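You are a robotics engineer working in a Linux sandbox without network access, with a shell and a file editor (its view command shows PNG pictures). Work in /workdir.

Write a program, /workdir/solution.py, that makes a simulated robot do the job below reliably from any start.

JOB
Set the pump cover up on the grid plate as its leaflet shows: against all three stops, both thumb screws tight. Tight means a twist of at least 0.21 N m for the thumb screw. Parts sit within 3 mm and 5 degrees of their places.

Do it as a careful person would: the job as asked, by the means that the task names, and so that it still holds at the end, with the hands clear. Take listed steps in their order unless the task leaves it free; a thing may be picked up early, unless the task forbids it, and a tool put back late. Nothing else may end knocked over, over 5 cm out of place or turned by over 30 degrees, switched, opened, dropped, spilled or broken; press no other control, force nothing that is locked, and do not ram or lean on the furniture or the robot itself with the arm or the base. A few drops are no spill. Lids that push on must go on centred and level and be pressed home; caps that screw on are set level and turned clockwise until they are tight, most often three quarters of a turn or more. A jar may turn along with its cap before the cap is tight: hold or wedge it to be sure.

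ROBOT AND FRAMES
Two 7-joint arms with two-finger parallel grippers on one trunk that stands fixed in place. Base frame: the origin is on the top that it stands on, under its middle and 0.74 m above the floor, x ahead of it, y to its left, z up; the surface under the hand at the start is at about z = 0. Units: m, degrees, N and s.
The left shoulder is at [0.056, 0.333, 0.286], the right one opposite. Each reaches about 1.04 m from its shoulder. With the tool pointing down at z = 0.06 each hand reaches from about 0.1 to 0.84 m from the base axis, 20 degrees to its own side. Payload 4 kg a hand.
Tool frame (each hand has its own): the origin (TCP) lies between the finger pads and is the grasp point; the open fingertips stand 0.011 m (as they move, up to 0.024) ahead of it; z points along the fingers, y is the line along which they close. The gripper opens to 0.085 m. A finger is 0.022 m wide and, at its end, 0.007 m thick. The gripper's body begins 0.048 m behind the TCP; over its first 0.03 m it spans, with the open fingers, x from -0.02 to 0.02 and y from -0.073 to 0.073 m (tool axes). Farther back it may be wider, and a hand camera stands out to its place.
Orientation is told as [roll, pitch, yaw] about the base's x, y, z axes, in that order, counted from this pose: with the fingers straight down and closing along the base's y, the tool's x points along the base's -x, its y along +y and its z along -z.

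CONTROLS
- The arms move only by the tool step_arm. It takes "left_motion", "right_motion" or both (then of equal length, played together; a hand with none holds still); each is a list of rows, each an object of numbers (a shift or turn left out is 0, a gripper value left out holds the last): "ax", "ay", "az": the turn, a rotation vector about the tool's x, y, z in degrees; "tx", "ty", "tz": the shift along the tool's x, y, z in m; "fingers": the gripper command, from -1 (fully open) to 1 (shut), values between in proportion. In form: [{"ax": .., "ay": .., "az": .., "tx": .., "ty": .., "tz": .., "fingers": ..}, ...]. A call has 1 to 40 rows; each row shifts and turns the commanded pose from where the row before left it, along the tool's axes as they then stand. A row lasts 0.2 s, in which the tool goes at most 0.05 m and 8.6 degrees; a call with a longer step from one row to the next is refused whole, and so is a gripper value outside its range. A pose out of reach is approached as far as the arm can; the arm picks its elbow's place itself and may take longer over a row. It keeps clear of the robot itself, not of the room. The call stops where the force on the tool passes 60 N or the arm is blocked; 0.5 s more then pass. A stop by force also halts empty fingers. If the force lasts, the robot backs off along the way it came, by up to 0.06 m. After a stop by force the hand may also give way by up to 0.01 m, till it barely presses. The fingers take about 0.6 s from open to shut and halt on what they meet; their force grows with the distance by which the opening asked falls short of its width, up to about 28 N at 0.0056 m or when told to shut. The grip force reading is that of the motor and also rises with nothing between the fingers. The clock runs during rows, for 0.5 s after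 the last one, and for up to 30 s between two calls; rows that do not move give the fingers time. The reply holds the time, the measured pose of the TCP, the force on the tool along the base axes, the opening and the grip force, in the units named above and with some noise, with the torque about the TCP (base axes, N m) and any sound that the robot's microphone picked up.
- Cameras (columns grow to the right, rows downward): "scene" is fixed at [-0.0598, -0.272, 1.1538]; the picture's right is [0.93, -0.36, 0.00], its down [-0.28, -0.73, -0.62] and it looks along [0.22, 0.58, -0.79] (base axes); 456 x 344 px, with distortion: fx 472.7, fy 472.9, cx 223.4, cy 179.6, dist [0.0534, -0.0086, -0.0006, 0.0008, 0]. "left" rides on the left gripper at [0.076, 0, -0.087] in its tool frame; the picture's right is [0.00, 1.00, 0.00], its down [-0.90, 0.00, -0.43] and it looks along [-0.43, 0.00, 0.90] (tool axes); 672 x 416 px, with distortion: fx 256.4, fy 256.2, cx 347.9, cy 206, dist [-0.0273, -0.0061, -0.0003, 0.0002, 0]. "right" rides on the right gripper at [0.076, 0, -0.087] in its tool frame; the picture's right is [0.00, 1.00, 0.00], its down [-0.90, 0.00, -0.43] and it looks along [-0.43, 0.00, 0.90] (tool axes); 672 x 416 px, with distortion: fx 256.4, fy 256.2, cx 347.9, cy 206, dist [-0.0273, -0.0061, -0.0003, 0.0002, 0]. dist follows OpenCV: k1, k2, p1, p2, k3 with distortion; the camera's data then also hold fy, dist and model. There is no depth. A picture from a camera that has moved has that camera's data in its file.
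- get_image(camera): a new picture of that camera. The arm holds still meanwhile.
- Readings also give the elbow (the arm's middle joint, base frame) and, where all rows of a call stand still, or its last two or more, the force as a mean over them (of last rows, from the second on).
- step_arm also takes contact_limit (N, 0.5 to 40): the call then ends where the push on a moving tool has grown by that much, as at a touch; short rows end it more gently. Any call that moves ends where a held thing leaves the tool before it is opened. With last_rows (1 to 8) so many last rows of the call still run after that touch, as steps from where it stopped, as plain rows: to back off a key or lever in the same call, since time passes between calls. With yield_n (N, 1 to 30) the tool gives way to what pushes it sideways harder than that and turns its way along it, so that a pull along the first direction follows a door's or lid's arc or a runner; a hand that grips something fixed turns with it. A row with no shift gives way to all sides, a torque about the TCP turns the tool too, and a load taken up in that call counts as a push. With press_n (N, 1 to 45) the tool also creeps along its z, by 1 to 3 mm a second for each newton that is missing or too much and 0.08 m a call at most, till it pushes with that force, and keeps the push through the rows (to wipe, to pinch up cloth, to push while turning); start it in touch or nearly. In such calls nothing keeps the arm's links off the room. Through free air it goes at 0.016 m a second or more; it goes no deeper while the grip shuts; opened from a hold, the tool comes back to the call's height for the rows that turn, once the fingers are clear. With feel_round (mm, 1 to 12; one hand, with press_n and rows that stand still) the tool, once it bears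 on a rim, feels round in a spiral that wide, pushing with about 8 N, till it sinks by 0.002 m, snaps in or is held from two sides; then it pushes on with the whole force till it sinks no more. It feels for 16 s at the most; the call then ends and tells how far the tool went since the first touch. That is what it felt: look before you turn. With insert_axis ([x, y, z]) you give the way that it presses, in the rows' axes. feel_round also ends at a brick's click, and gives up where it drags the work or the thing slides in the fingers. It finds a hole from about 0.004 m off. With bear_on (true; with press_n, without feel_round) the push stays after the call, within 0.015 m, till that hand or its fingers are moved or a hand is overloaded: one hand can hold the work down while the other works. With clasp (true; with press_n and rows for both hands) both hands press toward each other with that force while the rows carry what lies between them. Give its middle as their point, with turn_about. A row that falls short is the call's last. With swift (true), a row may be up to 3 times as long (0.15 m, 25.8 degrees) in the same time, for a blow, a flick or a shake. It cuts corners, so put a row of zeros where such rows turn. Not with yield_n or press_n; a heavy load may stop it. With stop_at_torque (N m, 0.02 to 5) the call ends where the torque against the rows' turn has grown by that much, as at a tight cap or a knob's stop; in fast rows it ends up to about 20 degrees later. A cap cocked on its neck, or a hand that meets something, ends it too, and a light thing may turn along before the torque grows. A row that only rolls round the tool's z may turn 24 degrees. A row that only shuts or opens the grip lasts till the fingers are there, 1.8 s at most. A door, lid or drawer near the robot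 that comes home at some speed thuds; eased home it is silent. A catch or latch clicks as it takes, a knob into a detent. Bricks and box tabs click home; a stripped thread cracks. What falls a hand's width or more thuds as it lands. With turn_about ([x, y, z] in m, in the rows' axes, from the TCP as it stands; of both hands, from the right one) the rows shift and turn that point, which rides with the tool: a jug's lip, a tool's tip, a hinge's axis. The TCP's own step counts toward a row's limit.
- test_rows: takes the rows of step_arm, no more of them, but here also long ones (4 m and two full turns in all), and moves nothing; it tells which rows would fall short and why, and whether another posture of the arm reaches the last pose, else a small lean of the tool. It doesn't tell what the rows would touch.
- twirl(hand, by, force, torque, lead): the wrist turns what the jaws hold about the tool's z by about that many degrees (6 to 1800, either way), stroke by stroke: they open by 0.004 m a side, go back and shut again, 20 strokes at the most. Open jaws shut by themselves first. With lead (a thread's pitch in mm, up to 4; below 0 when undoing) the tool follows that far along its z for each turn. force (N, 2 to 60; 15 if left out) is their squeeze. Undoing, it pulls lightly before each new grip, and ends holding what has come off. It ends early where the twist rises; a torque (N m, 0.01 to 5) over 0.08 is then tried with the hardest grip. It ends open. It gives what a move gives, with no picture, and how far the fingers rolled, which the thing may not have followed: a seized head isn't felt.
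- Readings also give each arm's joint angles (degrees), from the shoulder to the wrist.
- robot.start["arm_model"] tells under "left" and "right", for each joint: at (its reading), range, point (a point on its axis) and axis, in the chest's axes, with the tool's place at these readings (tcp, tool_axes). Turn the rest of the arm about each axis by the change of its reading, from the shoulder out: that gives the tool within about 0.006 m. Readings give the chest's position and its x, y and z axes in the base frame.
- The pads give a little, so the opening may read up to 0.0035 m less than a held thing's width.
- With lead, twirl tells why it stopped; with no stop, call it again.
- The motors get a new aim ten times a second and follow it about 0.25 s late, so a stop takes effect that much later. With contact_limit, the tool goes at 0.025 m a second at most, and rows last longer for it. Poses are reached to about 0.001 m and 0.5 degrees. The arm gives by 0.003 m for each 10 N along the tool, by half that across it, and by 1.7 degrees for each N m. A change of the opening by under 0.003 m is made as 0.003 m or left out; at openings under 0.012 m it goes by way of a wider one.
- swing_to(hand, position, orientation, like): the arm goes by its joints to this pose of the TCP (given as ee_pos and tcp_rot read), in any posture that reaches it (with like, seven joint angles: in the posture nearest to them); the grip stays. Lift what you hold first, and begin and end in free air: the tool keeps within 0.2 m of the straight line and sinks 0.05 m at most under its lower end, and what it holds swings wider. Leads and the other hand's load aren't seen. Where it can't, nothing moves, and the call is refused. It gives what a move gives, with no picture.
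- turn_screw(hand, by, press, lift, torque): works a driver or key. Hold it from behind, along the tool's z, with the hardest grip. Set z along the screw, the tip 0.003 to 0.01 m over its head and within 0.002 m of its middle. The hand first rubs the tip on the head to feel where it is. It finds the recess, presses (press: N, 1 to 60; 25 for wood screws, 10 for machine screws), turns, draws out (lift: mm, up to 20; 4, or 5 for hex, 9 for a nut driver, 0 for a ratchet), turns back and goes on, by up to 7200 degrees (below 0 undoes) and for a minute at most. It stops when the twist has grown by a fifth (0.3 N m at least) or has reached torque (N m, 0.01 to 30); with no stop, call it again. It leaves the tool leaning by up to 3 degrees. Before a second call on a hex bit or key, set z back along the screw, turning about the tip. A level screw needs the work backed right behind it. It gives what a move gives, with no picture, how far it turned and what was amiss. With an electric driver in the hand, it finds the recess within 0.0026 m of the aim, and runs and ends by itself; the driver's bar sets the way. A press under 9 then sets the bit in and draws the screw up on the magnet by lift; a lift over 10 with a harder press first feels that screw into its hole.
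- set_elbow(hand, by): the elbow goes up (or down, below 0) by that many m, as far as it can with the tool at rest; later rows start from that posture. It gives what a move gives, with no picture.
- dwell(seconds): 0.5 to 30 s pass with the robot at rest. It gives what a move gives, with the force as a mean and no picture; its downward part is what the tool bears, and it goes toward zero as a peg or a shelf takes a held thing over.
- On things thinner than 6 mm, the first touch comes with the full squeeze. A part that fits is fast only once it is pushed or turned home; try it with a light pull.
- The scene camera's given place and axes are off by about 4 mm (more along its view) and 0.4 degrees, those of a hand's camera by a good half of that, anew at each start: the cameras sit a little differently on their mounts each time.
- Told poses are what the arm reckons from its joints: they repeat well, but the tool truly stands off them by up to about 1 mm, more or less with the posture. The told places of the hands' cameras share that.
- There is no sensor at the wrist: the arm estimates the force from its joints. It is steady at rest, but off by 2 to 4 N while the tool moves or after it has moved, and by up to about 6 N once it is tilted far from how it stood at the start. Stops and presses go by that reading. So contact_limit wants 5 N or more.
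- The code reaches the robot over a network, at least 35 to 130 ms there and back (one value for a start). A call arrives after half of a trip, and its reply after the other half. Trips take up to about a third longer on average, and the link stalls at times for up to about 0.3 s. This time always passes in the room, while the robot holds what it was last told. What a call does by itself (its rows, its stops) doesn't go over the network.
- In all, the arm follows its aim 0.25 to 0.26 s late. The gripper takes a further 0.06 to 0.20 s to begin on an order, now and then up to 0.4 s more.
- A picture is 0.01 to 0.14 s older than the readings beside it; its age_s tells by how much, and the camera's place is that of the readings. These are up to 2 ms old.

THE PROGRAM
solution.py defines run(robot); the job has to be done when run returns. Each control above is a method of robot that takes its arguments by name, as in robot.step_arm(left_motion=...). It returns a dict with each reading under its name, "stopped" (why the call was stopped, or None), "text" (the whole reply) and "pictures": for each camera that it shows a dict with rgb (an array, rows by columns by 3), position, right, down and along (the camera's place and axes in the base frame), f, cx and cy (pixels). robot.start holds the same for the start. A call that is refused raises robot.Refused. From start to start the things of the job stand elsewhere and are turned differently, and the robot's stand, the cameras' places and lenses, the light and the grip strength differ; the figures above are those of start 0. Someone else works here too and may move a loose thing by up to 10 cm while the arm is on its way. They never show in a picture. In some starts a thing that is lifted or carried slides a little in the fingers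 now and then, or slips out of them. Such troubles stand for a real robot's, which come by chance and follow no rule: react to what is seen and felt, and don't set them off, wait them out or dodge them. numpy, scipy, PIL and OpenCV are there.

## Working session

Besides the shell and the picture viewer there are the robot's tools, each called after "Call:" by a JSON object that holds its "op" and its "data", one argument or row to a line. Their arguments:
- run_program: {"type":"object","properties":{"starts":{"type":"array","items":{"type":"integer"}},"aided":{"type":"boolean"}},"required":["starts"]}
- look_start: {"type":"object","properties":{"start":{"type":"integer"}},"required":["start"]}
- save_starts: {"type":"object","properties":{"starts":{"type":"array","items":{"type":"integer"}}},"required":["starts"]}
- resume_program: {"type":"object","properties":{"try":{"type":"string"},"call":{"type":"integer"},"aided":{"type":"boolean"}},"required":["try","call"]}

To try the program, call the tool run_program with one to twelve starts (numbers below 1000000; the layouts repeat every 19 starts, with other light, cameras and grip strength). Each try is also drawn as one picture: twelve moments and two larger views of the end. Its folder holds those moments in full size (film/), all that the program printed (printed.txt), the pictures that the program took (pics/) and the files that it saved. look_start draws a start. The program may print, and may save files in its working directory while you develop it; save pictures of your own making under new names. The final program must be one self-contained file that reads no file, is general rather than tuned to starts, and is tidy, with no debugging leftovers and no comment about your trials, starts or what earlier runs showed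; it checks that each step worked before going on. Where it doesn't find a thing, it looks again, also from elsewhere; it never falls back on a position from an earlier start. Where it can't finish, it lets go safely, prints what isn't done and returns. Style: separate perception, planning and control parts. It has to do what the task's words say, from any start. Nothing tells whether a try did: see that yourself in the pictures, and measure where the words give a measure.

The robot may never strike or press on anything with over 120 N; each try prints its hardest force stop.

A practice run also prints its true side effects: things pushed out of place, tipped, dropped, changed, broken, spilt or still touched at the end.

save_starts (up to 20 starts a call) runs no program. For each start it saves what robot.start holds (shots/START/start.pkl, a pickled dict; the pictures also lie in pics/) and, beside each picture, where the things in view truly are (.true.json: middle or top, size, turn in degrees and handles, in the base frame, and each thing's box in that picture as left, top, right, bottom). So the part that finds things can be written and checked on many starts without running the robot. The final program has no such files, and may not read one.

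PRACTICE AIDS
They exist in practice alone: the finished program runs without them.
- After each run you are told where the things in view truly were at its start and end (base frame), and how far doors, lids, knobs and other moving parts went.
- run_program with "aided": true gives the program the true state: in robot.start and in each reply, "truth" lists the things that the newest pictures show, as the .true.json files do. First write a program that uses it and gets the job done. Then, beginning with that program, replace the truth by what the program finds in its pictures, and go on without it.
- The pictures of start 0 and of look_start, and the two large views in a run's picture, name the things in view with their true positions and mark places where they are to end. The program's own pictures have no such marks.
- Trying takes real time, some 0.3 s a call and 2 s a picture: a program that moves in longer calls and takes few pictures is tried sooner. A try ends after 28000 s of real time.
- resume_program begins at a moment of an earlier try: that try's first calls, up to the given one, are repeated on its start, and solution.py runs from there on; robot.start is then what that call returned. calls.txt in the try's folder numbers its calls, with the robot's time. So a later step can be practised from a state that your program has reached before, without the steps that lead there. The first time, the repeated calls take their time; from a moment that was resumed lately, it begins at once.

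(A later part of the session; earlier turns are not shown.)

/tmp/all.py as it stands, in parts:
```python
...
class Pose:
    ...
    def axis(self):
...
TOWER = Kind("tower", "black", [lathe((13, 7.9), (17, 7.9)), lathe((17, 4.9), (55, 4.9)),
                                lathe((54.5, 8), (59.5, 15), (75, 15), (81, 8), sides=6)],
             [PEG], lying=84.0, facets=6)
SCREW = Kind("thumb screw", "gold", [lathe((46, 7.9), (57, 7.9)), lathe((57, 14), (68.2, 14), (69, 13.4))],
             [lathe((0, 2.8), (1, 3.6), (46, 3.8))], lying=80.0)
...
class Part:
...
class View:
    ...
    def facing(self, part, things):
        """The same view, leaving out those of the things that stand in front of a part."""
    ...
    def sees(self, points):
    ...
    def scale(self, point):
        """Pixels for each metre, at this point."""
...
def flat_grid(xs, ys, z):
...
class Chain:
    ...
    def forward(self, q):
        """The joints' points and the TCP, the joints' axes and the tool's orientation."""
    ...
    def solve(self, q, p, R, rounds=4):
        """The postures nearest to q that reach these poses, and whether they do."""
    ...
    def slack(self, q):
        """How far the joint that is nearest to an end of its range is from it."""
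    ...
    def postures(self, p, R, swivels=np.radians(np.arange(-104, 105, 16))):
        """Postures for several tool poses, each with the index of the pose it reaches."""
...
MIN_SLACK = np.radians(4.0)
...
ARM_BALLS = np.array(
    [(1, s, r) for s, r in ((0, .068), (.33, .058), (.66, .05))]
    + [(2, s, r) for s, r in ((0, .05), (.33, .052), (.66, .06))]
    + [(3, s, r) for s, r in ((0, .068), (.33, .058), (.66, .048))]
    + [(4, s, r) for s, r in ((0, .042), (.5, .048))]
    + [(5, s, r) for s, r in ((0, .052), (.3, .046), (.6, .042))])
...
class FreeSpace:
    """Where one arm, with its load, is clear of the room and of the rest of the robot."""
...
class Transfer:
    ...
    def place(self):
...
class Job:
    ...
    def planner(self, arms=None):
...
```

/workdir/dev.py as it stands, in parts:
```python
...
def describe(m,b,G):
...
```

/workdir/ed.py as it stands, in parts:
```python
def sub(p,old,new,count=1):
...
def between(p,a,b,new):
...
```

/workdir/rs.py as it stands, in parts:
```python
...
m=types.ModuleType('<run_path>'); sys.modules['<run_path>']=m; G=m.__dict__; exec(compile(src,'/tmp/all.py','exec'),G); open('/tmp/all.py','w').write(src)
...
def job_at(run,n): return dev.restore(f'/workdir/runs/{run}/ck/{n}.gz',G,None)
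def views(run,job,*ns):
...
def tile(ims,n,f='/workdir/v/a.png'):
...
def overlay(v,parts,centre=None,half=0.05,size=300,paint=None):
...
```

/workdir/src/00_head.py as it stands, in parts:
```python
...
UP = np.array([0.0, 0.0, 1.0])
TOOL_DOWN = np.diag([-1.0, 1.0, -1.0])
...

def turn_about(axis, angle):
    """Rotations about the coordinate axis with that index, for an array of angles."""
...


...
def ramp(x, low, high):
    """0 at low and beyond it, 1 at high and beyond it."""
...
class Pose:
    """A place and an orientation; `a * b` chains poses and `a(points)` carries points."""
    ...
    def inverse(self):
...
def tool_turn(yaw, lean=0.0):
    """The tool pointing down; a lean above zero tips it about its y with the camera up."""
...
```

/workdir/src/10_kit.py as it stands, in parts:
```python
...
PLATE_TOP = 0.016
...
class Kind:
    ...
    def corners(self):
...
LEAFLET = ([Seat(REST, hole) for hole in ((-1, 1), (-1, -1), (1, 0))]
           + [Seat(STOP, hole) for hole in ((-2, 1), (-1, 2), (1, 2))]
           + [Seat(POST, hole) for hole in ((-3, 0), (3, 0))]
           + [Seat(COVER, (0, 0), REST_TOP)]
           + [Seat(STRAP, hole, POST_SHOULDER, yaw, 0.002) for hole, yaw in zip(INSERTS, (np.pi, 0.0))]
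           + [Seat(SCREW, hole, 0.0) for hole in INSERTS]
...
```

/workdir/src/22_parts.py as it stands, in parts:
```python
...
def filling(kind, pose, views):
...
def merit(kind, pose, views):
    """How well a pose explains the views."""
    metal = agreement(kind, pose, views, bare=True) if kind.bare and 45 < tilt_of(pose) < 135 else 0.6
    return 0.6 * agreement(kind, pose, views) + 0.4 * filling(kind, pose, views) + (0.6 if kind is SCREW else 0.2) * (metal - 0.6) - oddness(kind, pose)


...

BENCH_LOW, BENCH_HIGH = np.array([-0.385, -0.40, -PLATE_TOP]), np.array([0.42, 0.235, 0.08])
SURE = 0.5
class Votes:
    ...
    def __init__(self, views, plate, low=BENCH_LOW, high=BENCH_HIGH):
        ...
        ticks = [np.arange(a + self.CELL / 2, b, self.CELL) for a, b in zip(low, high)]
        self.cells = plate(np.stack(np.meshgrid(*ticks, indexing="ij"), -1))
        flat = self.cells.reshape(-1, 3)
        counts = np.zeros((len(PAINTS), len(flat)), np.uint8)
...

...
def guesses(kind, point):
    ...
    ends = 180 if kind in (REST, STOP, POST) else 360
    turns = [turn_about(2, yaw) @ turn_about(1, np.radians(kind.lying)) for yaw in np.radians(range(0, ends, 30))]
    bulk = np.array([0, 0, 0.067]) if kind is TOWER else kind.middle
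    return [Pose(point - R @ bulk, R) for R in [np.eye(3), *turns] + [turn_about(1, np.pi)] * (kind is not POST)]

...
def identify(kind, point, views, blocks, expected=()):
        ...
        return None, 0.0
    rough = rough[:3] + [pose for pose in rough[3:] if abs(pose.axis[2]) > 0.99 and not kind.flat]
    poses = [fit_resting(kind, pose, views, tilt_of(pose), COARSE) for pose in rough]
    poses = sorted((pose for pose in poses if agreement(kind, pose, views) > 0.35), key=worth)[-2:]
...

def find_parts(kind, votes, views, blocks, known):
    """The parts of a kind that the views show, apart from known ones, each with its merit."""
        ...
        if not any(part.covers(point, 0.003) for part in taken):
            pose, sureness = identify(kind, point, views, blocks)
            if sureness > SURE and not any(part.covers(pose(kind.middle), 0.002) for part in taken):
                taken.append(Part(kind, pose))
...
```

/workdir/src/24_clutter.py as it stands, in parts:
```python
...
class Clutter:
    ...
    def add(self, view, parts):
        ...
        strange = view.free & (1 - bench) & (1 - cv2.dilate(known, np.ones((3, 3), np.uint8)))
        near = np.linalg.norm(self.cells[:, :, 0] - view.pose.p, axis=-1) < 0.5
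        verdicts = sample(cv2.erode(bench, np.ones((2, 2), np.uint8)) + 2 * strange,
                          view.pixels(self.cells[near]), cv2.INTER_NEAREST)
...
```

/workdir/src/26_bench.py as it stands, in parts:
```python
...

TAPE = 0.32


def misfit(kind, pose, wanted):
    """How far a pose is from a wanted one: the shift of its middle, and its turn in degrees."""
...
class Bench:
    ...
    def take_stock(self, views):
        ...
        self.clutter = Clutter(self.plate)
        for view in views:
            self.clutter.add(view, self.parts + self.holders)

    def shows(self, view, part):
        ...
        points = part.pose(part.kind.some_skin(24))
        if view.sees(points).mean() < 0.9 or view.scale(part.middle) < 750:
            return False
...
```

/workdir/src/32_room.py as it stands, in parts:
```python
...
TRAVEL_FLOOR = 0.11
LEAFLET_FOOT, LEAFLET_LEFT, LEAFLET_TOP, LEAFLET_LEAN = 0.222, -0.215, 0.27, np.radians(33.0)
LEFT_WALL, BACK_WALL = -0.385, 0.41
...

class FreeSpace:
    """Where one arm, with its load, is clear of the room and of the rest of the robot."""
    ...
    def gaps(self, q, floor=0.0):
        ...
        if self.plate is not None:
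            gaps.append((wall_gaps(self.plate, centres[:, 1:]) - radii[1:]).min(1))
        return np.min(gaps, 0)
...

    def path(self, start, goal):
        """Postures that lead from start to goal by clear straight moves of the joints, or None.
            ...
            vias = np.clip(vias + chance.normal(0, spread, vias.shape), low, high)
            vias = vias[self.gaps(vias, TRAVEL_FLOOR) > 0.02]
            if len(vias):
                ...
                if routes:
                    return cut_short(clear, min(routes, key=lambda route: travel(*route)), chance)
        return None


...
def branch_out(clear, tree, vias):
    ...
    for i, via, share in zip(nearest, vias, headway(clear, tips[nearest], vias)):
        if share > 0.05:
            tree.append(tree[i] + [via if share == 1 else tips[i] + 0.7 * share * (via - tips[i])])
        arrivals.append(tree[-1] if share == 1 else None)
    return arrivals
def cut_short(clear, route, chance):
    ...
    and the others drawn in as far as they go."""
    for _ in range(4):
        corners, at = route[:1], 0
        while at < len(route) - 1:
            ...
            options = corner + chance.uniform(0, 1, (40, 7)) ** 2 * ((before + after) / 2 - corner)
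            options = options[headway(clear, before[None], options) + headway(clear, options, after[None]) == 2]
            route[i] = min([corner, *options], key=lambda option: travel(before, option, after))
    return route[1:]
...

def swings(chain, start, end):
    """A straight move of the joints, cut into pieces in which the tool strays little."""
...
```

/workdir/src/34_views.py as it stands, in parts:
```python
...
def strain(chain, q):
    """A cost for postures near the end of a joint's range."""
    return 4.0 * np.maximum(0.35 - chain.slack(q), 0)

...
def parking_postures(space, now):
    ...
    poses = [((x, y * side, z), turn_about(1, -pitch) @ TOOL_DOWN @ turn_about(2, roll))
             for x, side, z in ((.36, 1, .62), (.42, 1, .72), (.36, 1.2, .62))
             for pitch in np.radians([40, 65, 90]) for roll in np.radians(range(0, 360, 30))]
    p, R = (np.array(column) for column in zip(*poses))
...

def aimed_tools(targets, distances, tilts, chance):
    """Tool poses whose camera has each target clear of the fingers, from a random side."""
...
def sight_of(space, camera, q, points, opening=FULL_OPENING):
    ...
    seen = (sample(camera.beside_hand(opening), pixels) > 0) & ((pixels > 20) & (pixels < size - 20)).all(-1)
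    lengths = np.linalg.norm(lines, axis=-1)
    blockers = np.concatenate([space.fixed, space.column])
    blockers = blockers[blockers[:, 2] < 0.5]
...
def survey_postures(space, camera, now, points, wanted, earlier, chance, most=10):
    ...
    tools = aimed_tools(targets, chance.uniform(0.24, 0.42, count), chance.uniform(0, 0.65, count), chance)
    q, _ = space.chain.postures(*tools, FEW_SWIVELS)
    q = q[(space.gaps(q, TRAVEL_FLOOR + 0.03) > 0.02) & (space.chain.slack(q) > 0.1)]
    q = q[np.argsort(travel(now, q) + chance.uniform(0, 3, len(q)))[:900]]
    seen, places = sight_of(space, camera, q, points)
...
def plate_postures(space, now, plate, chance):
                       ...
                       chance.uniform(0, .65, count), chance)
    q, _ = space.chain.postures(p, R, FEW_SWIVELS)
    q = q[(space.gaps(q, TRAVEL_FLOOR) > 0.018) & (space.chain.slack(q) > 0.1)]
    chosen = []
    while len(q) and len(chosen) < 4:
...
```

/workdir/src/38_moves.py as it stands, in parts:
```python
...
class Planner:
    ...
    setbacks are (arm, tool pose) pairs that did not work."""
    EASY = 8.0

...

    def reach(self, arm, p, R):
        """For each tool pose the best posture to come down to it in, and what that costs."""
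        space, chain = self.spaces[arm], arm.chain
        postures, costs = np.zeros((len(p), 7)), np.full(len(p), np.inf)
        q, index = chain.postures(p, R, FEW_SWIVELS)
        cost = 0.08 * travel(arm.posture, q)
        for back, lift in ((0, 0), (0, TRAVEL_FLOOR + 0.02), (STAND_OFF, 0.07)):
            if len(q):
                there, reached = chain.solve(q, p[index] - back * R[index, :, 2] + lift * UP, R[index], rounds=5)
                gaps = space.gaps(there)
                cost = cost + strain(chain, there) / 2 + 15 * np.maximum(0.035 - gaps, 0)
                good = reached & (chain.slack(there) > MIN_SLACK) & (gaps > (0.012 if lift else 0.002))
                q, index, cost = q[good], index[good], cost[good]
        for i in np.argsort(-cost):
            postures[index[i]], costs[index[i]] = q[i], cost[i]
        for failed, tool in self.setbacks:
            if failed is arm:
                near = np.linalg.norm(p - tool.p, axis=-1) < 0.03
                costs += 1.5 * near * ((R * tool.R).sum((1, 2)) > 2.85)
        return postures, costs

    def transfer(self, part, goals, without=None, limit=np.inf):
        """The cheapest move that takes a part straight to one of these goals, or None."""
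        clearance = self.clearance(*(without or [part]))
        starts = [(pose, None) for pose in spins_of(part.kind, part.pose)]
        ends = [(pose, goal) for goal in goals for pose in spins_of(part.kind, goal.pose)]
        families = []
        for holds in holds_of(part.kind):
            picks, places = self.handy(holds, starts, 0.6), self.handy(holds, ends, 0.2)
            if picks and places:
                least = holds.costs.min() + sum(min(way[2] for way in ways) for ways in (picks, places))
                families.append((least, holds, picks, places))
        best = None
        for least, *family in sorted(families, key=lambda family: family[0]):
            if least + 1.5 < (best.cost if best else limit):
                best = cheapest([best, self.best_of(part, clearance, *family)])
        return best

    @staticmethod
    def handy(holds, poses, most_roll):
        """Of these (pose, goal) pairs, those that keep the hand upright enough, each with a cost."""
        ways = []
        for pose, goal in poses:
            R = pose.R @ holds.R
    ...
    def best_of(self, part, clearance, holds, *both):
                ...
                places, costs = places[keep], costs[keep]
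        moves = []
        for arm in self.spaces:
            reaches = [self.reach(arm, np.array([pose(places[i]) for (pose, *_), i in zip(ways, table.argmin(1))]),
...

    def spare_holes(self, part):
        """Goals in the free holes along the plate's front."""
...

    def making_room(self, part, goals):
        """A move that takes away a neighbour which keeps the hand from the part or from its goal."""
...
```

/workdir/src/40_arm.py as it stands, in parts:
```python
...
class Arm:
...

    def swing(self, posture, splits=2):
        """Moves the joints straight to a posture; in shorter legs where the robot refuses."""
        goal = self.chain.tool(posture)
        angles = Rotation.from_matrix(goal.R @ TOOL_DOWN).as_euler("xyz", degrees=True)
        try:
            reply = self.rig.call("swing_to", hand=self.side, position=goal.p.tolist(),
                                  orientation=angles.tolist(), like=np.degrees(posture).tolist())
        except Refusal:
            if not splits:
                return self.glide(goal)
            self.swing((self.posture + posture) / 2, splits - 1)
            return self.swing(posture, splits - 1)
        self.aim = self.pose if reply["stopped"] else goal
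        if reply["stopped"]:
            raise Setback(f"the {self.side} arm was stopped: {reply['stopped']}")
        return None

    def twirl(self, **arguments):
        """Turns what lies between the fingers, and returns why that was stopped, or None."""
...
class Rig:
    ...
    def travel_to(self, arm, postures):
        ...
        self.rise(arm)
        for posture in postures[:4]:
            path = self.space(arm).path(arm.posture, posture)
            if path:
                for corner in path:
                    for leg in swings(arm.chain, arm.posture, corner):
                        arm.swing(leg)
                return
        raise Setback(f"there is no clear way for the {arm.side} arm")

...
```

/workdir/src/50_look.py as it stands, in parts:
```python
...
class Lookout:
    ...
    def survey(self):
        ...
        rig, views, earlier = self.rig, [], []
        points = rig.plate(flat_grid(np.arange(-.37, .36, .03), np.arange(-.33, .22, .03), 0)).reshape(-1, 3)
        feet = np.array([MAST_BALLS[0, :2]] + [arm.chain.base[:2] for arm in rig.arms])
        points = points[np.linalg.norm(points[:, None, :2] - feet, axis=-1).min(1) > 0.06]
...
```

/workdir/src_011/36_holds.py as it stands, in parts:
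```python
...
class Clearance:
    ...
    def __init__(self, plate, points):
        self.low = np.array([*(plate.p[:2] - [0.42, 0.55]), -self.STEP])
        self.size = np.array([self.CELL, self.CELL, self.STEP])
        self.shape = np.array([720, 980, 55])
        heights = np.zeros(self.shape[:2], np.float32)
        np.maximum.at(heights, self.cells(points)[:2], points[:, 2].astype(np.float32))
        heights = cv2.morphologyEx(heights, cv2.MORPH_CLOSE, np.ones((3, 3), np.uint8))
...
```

```bash
cd /workdir && cp -r src src_012
cat > /tmp/e.py <<'E'
from ed import *
# ---- room geometry moves to the kit
add('10_kit.py','''
# The work place, in the plate's frame: two walls, and a row of leaflets that lean back.
LEFT_WALL, BACK_WALL, FRONT_EDGE, TAPE = -0.38, 0.42, -0.39, 0.32
LEAFLET_FOOT, LEAFLET_LEFT, LEAFLET_TOP, LEAFLET_SLOPE = 0.222, -0.23, 0.27, np.radians(57.0)


def room_heights(plate, points):
    """How high the walls and the leaflets stand over points of the bench."""
    u, v, _ = np.moveaxis(plate.inverse()(points), -1, 0)
    leaflet = np.clip((v - LEAFLET_FOOT) * np.tan(LEAFLET_SLOPE), 0, LEAFLET_TOP) * (u > LEAFLET_LEFT)
    return np.where((u < LEFT_WALL) | (v > BACK_WALL), np.inf, leaflet)


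def wall_gaps(plate, points):
    """How far points are from the walls and the leaflets."""
    u, v, _ = np.moveaxis(plate.inverse()(points), -1, 0)
    z = points[..., 2]
    face = (LEAFLET_FOOT - v) * np.sin(LEAFLET_SLOPE) + z * np.cos(LEAFLET_SLOPE)
    beside = np.hypot(np.maximum(LEAFLET_LEFT - u, 0), np.maximum(face, 0))
    leaflet = np.maximum(np.where(beside > 0, beside, face), z - LEAFLET_TOP)
    return np.minimum(leaflet, np.minimum(u - LEFT_WALL, BACK_WALL - v))


def behind_leaflet(plate, points, places):
    """Which points are hidden by the leaflets from these places: their sight passes under the slope."""
    start, end = plate.inverse()(points), plate.inverse()(places)
    share = (LEAFLET_LEFT + 0.015 - start[..., :1]) / np.maximum(end[..., :1] - start[..., :1], 1e-6)
    _, v, z = np.moveaxis(start + np.clip(share, 0, 1) * (end - start), -1, 0)
    return (share[..., 0] < 1) & (z + PLATE_TOP < (v - LEAFLET_FOOT - 0.005) * np.tan(LEAFLET_SLOPE))

''')
between('32_room.py','LEAFLET_FOOT, LEAFLET_LEFT','class FreeSpace','''# The robot sets its elbow a little differently from a plan, so the arm keeps farther off the walls there.
ELBOW_PLAY = 0.02 * ramp(np.abs(ARM_BALLS[:, 0] + ARM_BALLS[:, 1] - 3), 1.5, 0)


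''')
sub('32_room.py','''            gaps.append((wall_gaps(self.plate, centres[:, 1:]) - radii[1:]).min(1))''',
'''            radii[:arm] += ELBOW_PLAY
            gaps.append((wall_gaps(self.plate, centres[:, 1:]) - radii[1:]).min(1))''')
sub('32_room.py','''    def path(self, start, goal):''','''    def detour(self, starts, ends):
        """A cost for straight moves of the joints that take the tool far off its way, or that are not clear."""
        q = starts + np.linspace(0, 1, 7)[:, None, None] * (ends - starts)
        blocked = self.gaps(q[1:-1].reshape(-1, 7)).reshape(5, -1).min(0) < 0.01
        return 8 * np.maximum(straying(self.chain.forward(q)[0][..., -1, :]) - 0.04, 0) + 1.5 * blocked

    def path(self, start, goal):''')
sub('32_room.py','vias = vias[self.gaps(vias, TRAVEL_FLOOR) > 0.02]','vias = vias[(self.gaps(vias, TRAVEL_FLOOR) > 0.02) & (straightness(vias) == 0)]')
sub('32_room.py','''        if share > 0.05:
            tree.append(tree[i] + [via if share == 1 else tips[i] + 0.7 * share * (via - tips[i])])
''','''        tip = via if share == 1 else tips[i] + 0.7 * share * (via - tips[i])
        if share > 0.05 and straightness(tip) == 0:
            tree.append(tree[i] + [tip])
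''')
sub('32_room.py','''            options = options[headway(clear, before[None], options) + headway(clear, options, after[None]) == 2]
''','''            passable = headway(clear, before[None], options) + headway(clear, options, after[None]) == 2
            options = options[passable & (straightness(options) == 0)]
''')
between('32_room.py','def swings(',None,'''def straightness(q):
    """Above zero where the elbow or the wrist is nearly straight: the robot may not find such a posture."""
    return np.maximum(0.55 - np.abs(q[..., 5]), 0) + np.maximum(0.4 - q[..., 3], 0)


def halfway(start, end):
    options = start + np.array([.5, .4, .6, .3, .7, .2, .8])[:, None] * (end - start)
    return options[straightness(options).argmin()]


def straying(track):
    """How far the points of a track get from the straight way between its ends."""
    way = track[-1] - track[0]
    shares = ((track - track[0]) * way).sum(-1, keepdims=True) / ((way * way).sum(-1, keepdims=True) + 1e-9)
    return np.linalg.norm(track - track[0] - np.clip(shares, 0, 1) * way, axis=-1).max(0)


def swings(chain, start, end):
    """A straight move of the joints, cut into pieces in which the tool strays little."""
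    track = chain.forward(np.linspace(start, end, 15))[0][:, -1]
    if straying(track) < 0.14 and track[:, 2].min() > min(track[0, 2], track[-1, 2]) - 0.035:
        return [end]
    middle = halfway(start, end)
    return swings(chain, start, middle) + swings(chain, middle, end)
''')
sub('34_views.py','''    """A cost for postures near the end of a joint's range."""
    return 4.0 * np.maximum(0.35 - chain.slack(q), 0)''','''    """A cost for postures near the end of a joint's range, or with a joint that is nearly straight."""
    return 4.0 * np.maximum(0.35 - chain.slack(q), 0) + 8.0 * straightness(q)''')
sub('34_views.py','np.radians([40, 65, 90])','np.radians([20, 40, 60])')
sub('34_views.py','for x, side, z in ((.36, 1, .62), (.42, 1, .72), (.36, 1.2, .62))','for x, side, z in ((.36, 1, .6), (.42, .95, .68), (.36, 1.2, .6))')
sub('34_views.py','''    lengths = np.linalg.norm(lines, axis=-1)
    blockers''','''    seen &= ~behind_leaflet(space.plate, points, places[:, None])
    lengths = np.linalg.norm(lines, axis=-1)
    blockers''')
sub('34_views.py','''def aimed_tools(''','''def easy_postures(space, p, R, floor):
    """All postures for these tool poses that are well clear of everything, and of their joints' ends."""
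    q, _ = space.chain.postures(p, R, FEW_SWIVELS)
    return q[(space.gaps(q, floor) > 0.018) & (space.chain.slack(q) > 0.1) & (straightness(q) == 0)]


def aimed_tools(''')
sub('34_views.py','''    q, _ = space.chain.postures(*tools, FEW_SWIVELS)
    q = q[(space.gaps(q, TRAVEL_FLOOR + 0.03) > 0.02) & (space.chain.slack(q) > 0.1)]
''','''    q = easy_postures(space, *tools, TRAVEL_FLOOR + 0.03)
''')
sub('34_views.py','''    q, _ = space.chain.postures(p, R, FEW_SWIVELS)
    q = q[(space.gaps(q, TRAVEL_FLOOR) > 0.018) & (space.chain.slack(q) > 0.1)]
    chosen''','''    q = easy_postures(space, p, R, TRAVEL_FLOOR)
    chosen''')
# ---- bench area
sub('22_parts.py','BENCH_LOW, BENCH_HIGH = np.array([-0.385, -0.40, -PLATE_TOP]), np.array([0.42, 0.235, 0.08])','BENCH_LOW, BENCH_HIGH = np.array([LEFT_WALL, FRONT_EDGE, -PLATE_TOP]), np.array([TAPE + 0.1, BACK_WALL, 0.08])')
sub('22_parts.py','''        for view in views:
            near = np.flatnonzero(((flat - view.pose.p) ** 2).sum(1) < 0.6 ** 2)
''','''        open_air = np.flatnonzero(room_heights(plate, flat) < flat[:, 2] + 0.025)
        for view in views:
            near = open_air[((flat[open_air] - view.pose.p) ** 2).sum(1) < 0.6 ** 2]
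            near = near[~behind_leaflet(plate, flat[near], view.pose.p)]
''')
sub('22_parts.py','''def find_parts(kind, votes, views, blocks, known):''','''def find_parts(kind, votes, views, blocks, known):''')
sub('22_parts.py','''            pose, sureness = identify(kind, point, views, blocks)
            if sureness > SURE and''','''            in_sight = [view for view in views if not behind_leaflet(votes.plate, point, view.pose.p)]
            pose, sureness = identify(kind, point, in_sight, blocks)
            if sureness > SURE and''')
sub('22_parts.py','''        self.cells = plate(np.stack(np.meshgrid(*ticks, indexing="ij"), -1))
        flat''','''        self.plate, self.cells = plate, plate(np.stack(np.meshgrid(*ticks, indexing="ij"), -1))
        flat''')
sub('26_bench.py','TAPE = 0.32\n\n\n','')
sub('26_bench.py','''        if view.sees(points).mean() < 0.9 or view.scale(part.middle) < 750:''','''        if (view.sees(points) & ~behind_leaflet(self.plate, points, view.pose.p)).mean() < 0.9 or view.scale(part.middle) < 750:''')
sub('24_clutter.py','''        near = np.linalg.norm(self.cells[:, :, 0] - view.pose.p, axis=-1) < 0.5
''','''        ground = self.cells[:, :, 0]
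        near = (np.linalg.norm(ground - view.pose.p, axis=-1) < 0.5) & (wall_gaps(self.plate, ground) > 0.008)
        near &= ~behind_leaflet(self.plate, ground, view.pose.p)
''')
sub('36_holds.py','''        self.low = np.array([*(plate.p[:2] - [0.42, 0.55]), -self.STEP])
        self.size = np.array([self.CELL, self.CELL, self.STEP])
        self.shape = np.array([720, 980, 55])
        heights = np.zeros(self.shape[:2], np.float32)
''','''        corners = plate([BENCH_LOW - 0.03, BENCH_HIGH + [0.13, 0.03, 0]])[:, :2]
        self.low = np.array([*corners.min(0), -self.STEP])
        self.size = np.array([self.CELL, self.CELL, self.STEP])
        self.shape = np.array([*np.ptp(corners, axis=0) / self.CELL, 55], int)
        ground = self.low + flat_grid(*(np.arange(count) + 0.5 for count in self.shape[:2]), 1) * self.size
        heights = np.minimum(room_heights(plate, ground), 1).astype(np.float32)
''')
sub('50_look.py','''np.arange(-.37, .36, .03), np.arange(-.33, .22, .03), 0)).reshape(-1, 3)
''','''np.arange(-.365, .36, .03), np.arange(-.33, .4, .03), 0)).reshape(-1, 3)
        points = points[room_heights(rig.plate, points) == 0]
''')
# ---- planner
between('38_moves.py','    def reach(self','    def transfer(','''    def reach(self, arm, p, R):
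        """Postures from which the arm can come down to these tool poses: each with the index of its
        pose, and a cost."""
        space, chain = self.spaces[arm], arm.chain
        q, index = chain.postures(p, R, FEW_SWIVELS)
        cost = np.zeros(len(q))
        for back, lift, least in ((0, 0, .002), (STAND_OFF, 0, .002), (STAND_OFF, .07, .012), (0, TRAVEL_FLOOR + .02, .012)):
            q, reached = chain.solve(q, p[index] - back * R[index, :, 2] + lift * UP, R[index], rounds=5)
            gaps = space.gaps(q)
            cost = cost + strain(chain, q) * 0.4 + 11 * np.maximum(0.035 - gaps, 0)
            good = reached & (chain.slack(q) > MIN_SLACK) & (gaps > least)
            q, index, cost = q[good], index[good], cost[good]
        for failed, tool in self.setbacks:
            if failed is arm:
                near = np.linalg.norm(p - tool.p, axis=-1) < 0.03
                cost += 1.5 * (near & ((R * tool.R).sum((1, 2)) > 2.85))[index]
        return q, index, cost

    def carry(self, arm, picks, places, costs):
        """The best way between two sets of tool poses, given a table of costs for their pairs: the
        whole cost, and at each end the index of the pose and the posture. None if there is no way."""
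        (q0, index0, cost0), (q1, index1, cost1) = self.reach(arm, *picks), self.reach(arm, *places)
        cost0 = cost0 + 0.08 * travel(arm.posture, q0)
        total = costs[index0][:, index1] + cost0[:, None] + cost1 + 0.15 * travel(q0[:, None], q1)
        if not np.isfinite(total).any():
            return None
        a, b = np.unravel_index(np.argsort(total, axis=None)[:240:2], total.shape)
        total = total[a, b] + self.spaces[arm].detour(q0[a], q1[b])
        a, b = a[total.argmin()], b[total.argmin()]
        return total.min(), (index0[a], q0[a]), (index1[b], q1[b])

''')
between('38_moves.py','''        moves = []
        for arm in self.spaces:''','    def spare_holes','''        costs = costs + tables[0][:, None] + tables[1]
        tools = [(np.array([pose(places[i]) for (pose, *_), i in zip(ways, table.argmin(1))]),
                  np.array([pose.R @ holds.R for pose, *_ in ways])) for ways, table in zip(both, tables)]
        moves = []
        for arm in self.spaces:
            way = self.carry(arm, *tools, costs.min(-1))
            if way:
                cost, (i, q0), (j, q1) = way
                hold, stances = Pose(places[costs[i, j].argmin()], holds.R), []
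                for (pose, *_), q in ((both[0][i], q0), (both[1][j], q1)):
                    stances.append(Stance(pose, pose * hold, q, clearance.opening(holds.width, pose * hold)))
                moves.append(Move(arm, part, both[1][j][1], holds.width, *stances, cost))
        return cheapest(moves)

    def upright_over(self, point, yaws):
        """The best arm, tool pose and posture for working straight down at a point."""
        R = np.array([tool_turn(yaw) for yaw in yaws])
        options = [(cost + 0.08 * travel(arm.posture, q), arm, Pose(point, R[i]), q) for arm in self.spaces
                   for q, i, cost in zip(*self.reach(arm, np.tile(point, (len(R), 1)), R))]
        if not options:
            raise Setback("neither arm reaches there")
        return min(options, key=lambda option: option[0])[1:]

''')
sub('38_moves.py','EASY = 8.0','EASY = 8.5')
# ---- swings
between('40_arm.py','    def swing(self','    def twirl','''    def swing(self, posture, splits=2):
        """Moves the joints straight to a posture, in shorter legs where the robot refuses. Returns
        whether the arm came to that very posture."""
        goal = self.chain.tool(posture)
        try:
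            reply = self.rig.call("swing_to", hand=self.side, position=goal.p.tolist(),
                                  orientation=euler_angles(goal.R @ TOOL_DOWN), like=np.degrees(posture).tolist())
        except Refusal:
            if splits:
                return self.swing(halfway(self.posture, posture), splits - 1) and self.swing(posture, splits - 1)
            self.glide(goal)
        else:
            self.aim = self.pose if reply["stopped"] else goal
            if reply["stopped"]:
                raise Setback(f"the {self.side} arm was stopped: {reply['stopped']}")
        return np.abs(self.posture - posture).max() < 0.35

''')
sub('00_head.py','def turn_about(','''def euler_angles(R):
    """Roll, pitch and yaw in degrees."""
    return np.degrees([np.arctan2(R[2, 1], R[2, 2]), -np.arcsin(R[2, 0].clip(-1, 1)), np.arctan2(R[1, 0], R[0, 0])]).tolist()


def turn_about(''')
between('40_arm.py','        for posture in postures[:4]:','        raise Setback(f"there is no','''        for posture in postures[:4]:
            for _ in range(3):
                path = self.space(arm).path(arm.posture, posture)
                if not path:
                    break
                if all(arm.swing(leg) for corner in path for leg in swings(arm.chain, arm.posture, corner)):
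                    return
''')
E
python /tmp/e.py && cat > t3.py <<'E'
# offline planning test from a checkpoint: python t3.py RUN CK
from rs import *
def simulate(job,quiet=False):
    b=job.bench; rig=job.rig; rig.parking={}
    for a in rig.arms:
        q=parking_postures(rig.space(a),a.posture)[0]; a.posture=q; rig.parking[a]=q
    print('park',[np.degrees(a.posture).round() for a in rig.arms])
    for seat in LEAFLET:
        for k in range(5):
            if b.part_in(seat): break
            t=time.process_time(); m=job.planner().towards(seat)
            if m is None:
                print('  NO MOVE',seat,f'{time.process_time()-t:.1f}s',[(b.plate.inverse()(p.middle).round(3),round(tilt_of(p.pose))) for p in b.loose() if p.kind is seat.kind])
                for p in b.loose():
                    if p.kind is seat.kind: p.pose=b.plate*seat.pose; break
                break
            o=rig.other(m.arm); o.posture=rig.parking[o]
            sp=job.rig.work_space(m.arm); P=sp.path(m.pick.posture,m.place.posture)
            st=-1
            if P:
                R=[m.pick.posture,*P]; st=straying(m.arm.chain.forward(np.concatenate([np.linspace(a,c,15) for a,c in zip(R,R[1:])]))[0][:,-1])
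            if not quiet or m.cost>6.5 or m.goal.seat is not seat or not 0<st<.08: print('  ',dev.describe(m,b,G),f'{time.process_time()-t:.1f}s legs {len(P or [])} stray {st:.2f} dq {np.degrees(np.abs(m.pick.posture-m.place.posture).max()):.0f}')
            m.part.pose=m.place.part_pose; m.arm.posture=m.place.posture
if __name__=='__main__':
    for r in sys.argv[1:]:
        run,ck=r.split('/'); print(r); simulate(job_at(run,int(ck)))
E
python t3.py 012_start6/46 & python t3.py 012_start1/48 > /tmp/o2 2>&1; wait; cat /tmp/o2; ls runs/012_start1/ck
```

```text
012_start6/46
park [array([  13.,  -24.,   16.,   81.,    4.,   82., -144.]), array([  43.,  -11.,   22.,   56.,   17.,   95., -103.])]
   l rest (-0.238,0.159) T0 -> (-1, 1) w20 lean -0/0 gap 8.0/8.0 cost 1.6 2.1s legs 1 stray 0.02 dq 50
   l rest (-0.338,0.030) T0 -> (-1, -1) w20 lean -15/-15 gap 8.0/8.0 cost 3.5 1.4s legs 1 stray 0.02 dq 96
   l rest (-0.081,0.133) T180 -> bench w20 lean -30/60 gap 8.0/7.8 cost 9.2 6.9s legs 2 stray 0.05 dq 116
   l rest (-0.080,-0.180) T90 -> (1, 0) w20 lean 45/-45 gap 8.0/8.0 cost 6.5 0.6s legs 1 stray 0.03 dq 119
   l stop (-0.201,-0.212) T0 -> (-2, 1) w16 lean -0/0 gap 8.0/8.0 cost 2.0 1.7s legs 1 stray 0.03 dq 53
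   l stop (-0.255,-0.141) T0 -> (-1, 2) w16 lean -0/0 gap 8.0/8.0 cost 1.6 1.0s legs 1 stray 0.03 dq 45
   l stop (-0.137,0.139) T90 -> bench w16 lean -0/0 gap 8.0/8.0 cost 4.7 14.3s legs 1 stray 0.04 dq 63
   l stop (-0.210,-0.180) T90 -> (1, 2) w16 lean 45/-45 gap 8.0/8.0 cost 5.5 1.2s legs 2 stray 0.07 dq 136
   l heel post (0.117,0.102) T90 -> (-3, 0) w18 lean -30/60 gap 2.0/8.0 cost 7.8 1.6s legs 2 stray 0.06 dq 152
   r heel post (0.190,0.135) T90 -> bench w18 lean -0/0 gap 5.5/8.0 cost 6.7 3.6s legs 1 stray 0.03 dq 55
   r heel post (0.260,-0.220) T90 -> (3, 0) w18 lean 45/-45 gap 8.0/5.2 cost 7.8 0.9s legs 3 stray 0.85 dq 71
   l cover (0.056,0.163) T0 -> (0, 0) w34 lean 0/0 gap 8.0/8.0 cost 1.9 0.4s legs 1 stray 0.02 dq 25
   l strap (-0.040,0.137) T0 -> (-2, 0) w20 lean 0/0 gap 8.0/4.5 cost 2.8 1.1s legs 1 stray 0.01 dq 82
   l strap (0.249,0.166) T0 -> (2, 0) w20 lean -0/0 gap 8.0/8.0 cost 3.4 0.4s legs 1 stray 0.04 dq 151
   l thumb screw (0.250,0.023) T0 -> (-2, 0) w28 lean 0/0 gap 8.0/8.0 cost 1.7 1.7s legs 1 stray 0.04 dq 57
   r thumb screw (0.144,0.003) T80 -> bench w8 lean -5/-5 gap 4.2/8.0 cost 4.6 1.9s legs 2 stray 0.03 dq 45
   r thumb screw (0.260,-0.220) T80 -> (2, 0) w28 lean 20/-60 gap 8.0/8.0 cost 4.0 0.6s legs 1 stray 0.04 dq 163
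   l tower (0.286,-0.111) T0 -> (-3, 2) w26 lean 0/0 gap 8.0/8.0 cost 2.6 2.1s legs 1 stray 0.07 dq 67
   r tower (0.231,-0.083) T0 -> (3, 2) w26 lean -15/-15 gap 8.0/8.0 cost 2.0 0.6s legs 1 stray 0.01 dq 46
012_start1/48
Traceback (most recent call last):
  File "/workdir/t3.py", line 26, in <module>
    run,ck=r.split('/'); print(r); simulate(job_at(run,int(ck)))
                                            ~~~~~~^^^^^^^^^^^^^
  File "/workdir/rs.py", line 17, in job_at
    def job_at(run,n): return dev.restore(f'/workdir/runs/{run}/ck/{n}.gz',G,None)
                              ~~~~~~~~~~~^^^^^^^^^^^^^^^^^^^^^^^^^^^^^^^^^^^^^^^^^
  File "/workdir/dev.py", line 87, in restore
    return loads(gzip.open(path).read(),G,robot)
                 ~~~~~~~~~^^^^^^
FileNotFoundError: [Errno 2] No such file or directory: '/workdir/runs/012_start1/ck/48.gz'
115.gz
141.gz
177.gz
206.gz
229.gz
252.gz
276.gz
299.gz
322.gz
346.gz
369.gz
391.gz
420.gz
448.gz
47.gz
476.gz
504.gz
530.gz
558.gz
568.gz
590.gz
611.gz
632.gz
667.gz
702.gz
712.gz
72.gz
738.gz
759.gz
93.gz
```

```bash
cd /workdir && cat > /tmp/a.py <<'E'
from t3 import *
import t3
f=FreeSpace.path
def path(s,a,b):
    r=f(s,a,b)
    if r and len(r)>1:
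        q=np.linspace(a,b,11); print(np.degrees([a,b]).round()); print(s.gaps(q).round(3)); print(s.gaps(q,TRAVEL_FLOOR).round(3)); print(np.degrees(r).round())
    return r
FreeSpace.path=path
simulate(job_at('012_start6',46),True)
E
python /tmp/a.py
```

```text
park [array([  13.,  -24.,   16.,   81.,    4.,   82., -144.]), array([  43.,  -11.,   22.,   56.,   17.,   95., -103.])]
[[ -44.   48.  -72.  112.   71.   87.   34.]
 [-143.   45.  -33.  123.  -14.   67.  149.]]
[0.122 0.126 0.101 0.085 0.078 0.08  0.064 0.049 0.051 0.07  0.09 ]
[ 0.043  0.015 -0.003 -0.012 -0.014 -0.01  -0.001  0.011  0.023  0.035  0.044]
[[ -92.   45.  -73.  118.   25.   77.   95.]
 [-143.   45.  -33.  123.  -14.   67.  149.]]
   l rest (-0.081,0.133) T180 -> bench w20 lean -30/60 gap 8.0/7.8 cost 9.2 7.2s legs 2 stray 0.05 dq 116
   l stop (-0.137,0.139) T90 -> bench w16 lean -0/0 gap 8.0/8.0 cost 4.7 15.0s legs 1 stray 0.04 dq 63
[[-141.   32.  -31.  125.  -34.   50.  138.]
 [  -5.   40.  -36.  101.   41.   93.   11.]]
[0.093 0.077 0.055 0.053 0.074 0.116 0.129 0.142 0.158 0.158 0.158]
[0.04  0.035 0.029 0.022 0.017 0.015 0.015 0.021 0.031 0.047 0.069]
[[-84.  33. -33. 119. -18.  62.  88.]
 [ -5.  40. -36. 101.  41.  93.  11.]]
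[[  -5.   43.  -35.   89.   29.   87.    2.]
 [-109.   39.  -27.  129.  -46.   55.  154.]]
[0.103 0.121 0.139 0.158 0.158 0.149 0.124 0.094 0.08  0.08  0.094]
[0.041 0.025 0.015 0.011 0.012 0.018 0.027 0.037 0.047 0.055 0.061]
[[ -41.   41.  -32.  101.    5.   81.   48.]
 [-109.   39.  -27.  129.  -46.   55.  154.]]
   l heel post (0.117,0.102) T90 -> (-3, 0) w18 lean -30/60 gap 2.0/8.0 cost 7.8 1.8s legs 2 stray 0.06 dq 152
   r heel post (0.190,0.135) T90 -> bench w18 lean -0/0 gap 5.5/8.0 cost 6.7 4.0s legs 1 stray 0.03 dq 55
[[ -34.  -72.  -96.   87.  -29.   66.  -71.]
 [-105.  -61. -121.   71.  -95.   88.  -70.]]
[ 0.043  0.024  0.002 -0.027 -0.052 -0.062 -0.026  0.015  0.053  0.092  0.13 ]
[ 0.041  0.008 -0.019 -0.039 -0.052 -0.062 -0.048 -0.033 -0.009  0.023  0.063]
[[   0.   -6. -143.   82.  -67.   99.  -83.]
 [ -43.   35. -116.   79.  -79.   94.  -80.]
 [-105.  -61. -121.   71.  -95.   88.  -70.]]
   r heel post (0.260,-0.220) T90 -> (3, 0) w18 lean 45/-45 gap 8.0/5.2 cost 7.8 1.0s legs 3 stray 0.85 dq 71
[[ 68.  55.   0.  46.  -5.  81. -65.]
 [ 87.  33.   1.  90.  -7.  57. -82.]]
[0.08  0.083 0.064 0.047 0.035 0.027 0.016 0.012 0.015 0.024 0.039]
[0.039 0.04  0.041 0.042 0.035 0.027 0.016 0.012 0.015 0.024 0.039]
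[[ 70.  47.   1.  63.  -6.  75. -73.]
 [ 87.  33.   1.  90.  -7.  57. -82.]]
   r thumb screw (0.144,0.003) T80 -> bench w8 lean -5/-5 gap 4.2/8.0 cost 4.6 2.7s legs 2 stray 0.03 dq 45
```

```bash
cd /workdir && cat > /tmp/e.py <<'E'
from ed import *
sub('22_parts.py','''    metal = agreement(kind, pose, views, bare=True) if kind.bare and 45 < tilt_of(pose) < 135 else 0.6
    return 0.6 * agreement(kind, pose, views) + 0.4 * filling(kind, pose, views) + (0.6 if kind is SCREW else 0.2) * (metal - 0.6) - oddness(kind, pose)''',
'''    worth = 0.6 * agreement(kind, pose, views) + 0.4 * filling(kind, pose, views) - oddness(kind, pose)
    if kind.bare and tilt_of(pose) > 45:
        worth += (0.6 if kind is SCREW else 0.2) * (agreement(kind, pose, views, bare=True) - 0.6)
    return worth''')
sub('22_parts.py','''    turns = [turn_about(2, yaw) @ turn_about(1, np.radians(kind.lying)) for yaw in np.radians(range(0, ends, 30))]
''','''    tilts = [kind.lying] + [45, 130] * (kind in (SCREW, TOWER))
    turns = [turn_about(2, yaw) @ turn_about(1, tilt) for yaw in np.radians(range(0, ends, 30)) for tilt in np.radians(tilts)]
''')
sub('22_parts.py','''    rough = rough[:3] + [pose for pose in rough[3:] if abs(pose.axis[2]) > 0.99 and not kind.flat]
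''','''    ranks = Counter()
    rough = [pose for pose in rough if (ranks.update([tilt := round(tilt_of(pose))]) or ranks[tilt] <= 3)]
''')
sub('32_room.py','+ 1.5 * blocked','+ 2.5 * blocked')
sub('32_room.py','''min(routes, key=lambda route: travel(*route)), chance)
        return None
''','''min(routes, key=self.length), chance)
        return None

    def length(self, route):
        """The cost of a route, for the joints and for the tool."""
        q = np.concatenate([np.linspace(a, b, 6) for a, b in zip(route, route[1:])])
        return travel(*route) + 4 * straying(self.chain.forward(q)[0][:, -1])
''')
between('38_moves.py','''        for _ in range(4):
            move = self.transfer(part, stations)''','    def making_room','''        best = None
        for _ in range(4):
            move = self.transfer(part, stations) if stations else None
            if move is None or (best and best.cost < move.cost + 3):
                break
            onward = self.transfer(Part(part.kind, move.goal.pose), goals, without=[part])
            best = cheapest([best, onward and replace(move, cost=move.cost + onward.cost - 3)])
            stations = [goal for goal in stations if np.linalg.norm(goal.pose.p - move.goal.pose.p) > 0.025]
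        return best

''')
E
python /tmp/e.py; cat > /tmp/a.py <<'E'
from rs import *
run='012_start1'
job=job_at(run,448); b=job.bench
V=views(run,job,451,453,459); V2=views(run,job,470,472,474,476)
p=[p for p in b.parts if p.kind is SCREW and p.middle[1]>0][0]
ims=[]
for W in (V,V2):
    t=time.time(); pose,s=identify(SCREW,p.middle,[v.facing(p,b.parts) for v in W],b.blocks); print(time.time()-t,s,tilt_of(pose),pose(np.array([0,0,.0345])))
    ims+=[overlay(v,[Part(SCREW,pose)]) for v in W]
tile(ims,4)
E
python /tmp/a.py
```

```text
0.5381076335906982 1.0885814861456202 128.86228752320147 [0.2857 0.1432 0.0477]
0.5236432552337646 0.960223361141333 127.4093473920325 [0.2858 0.1435 0.0478]
```

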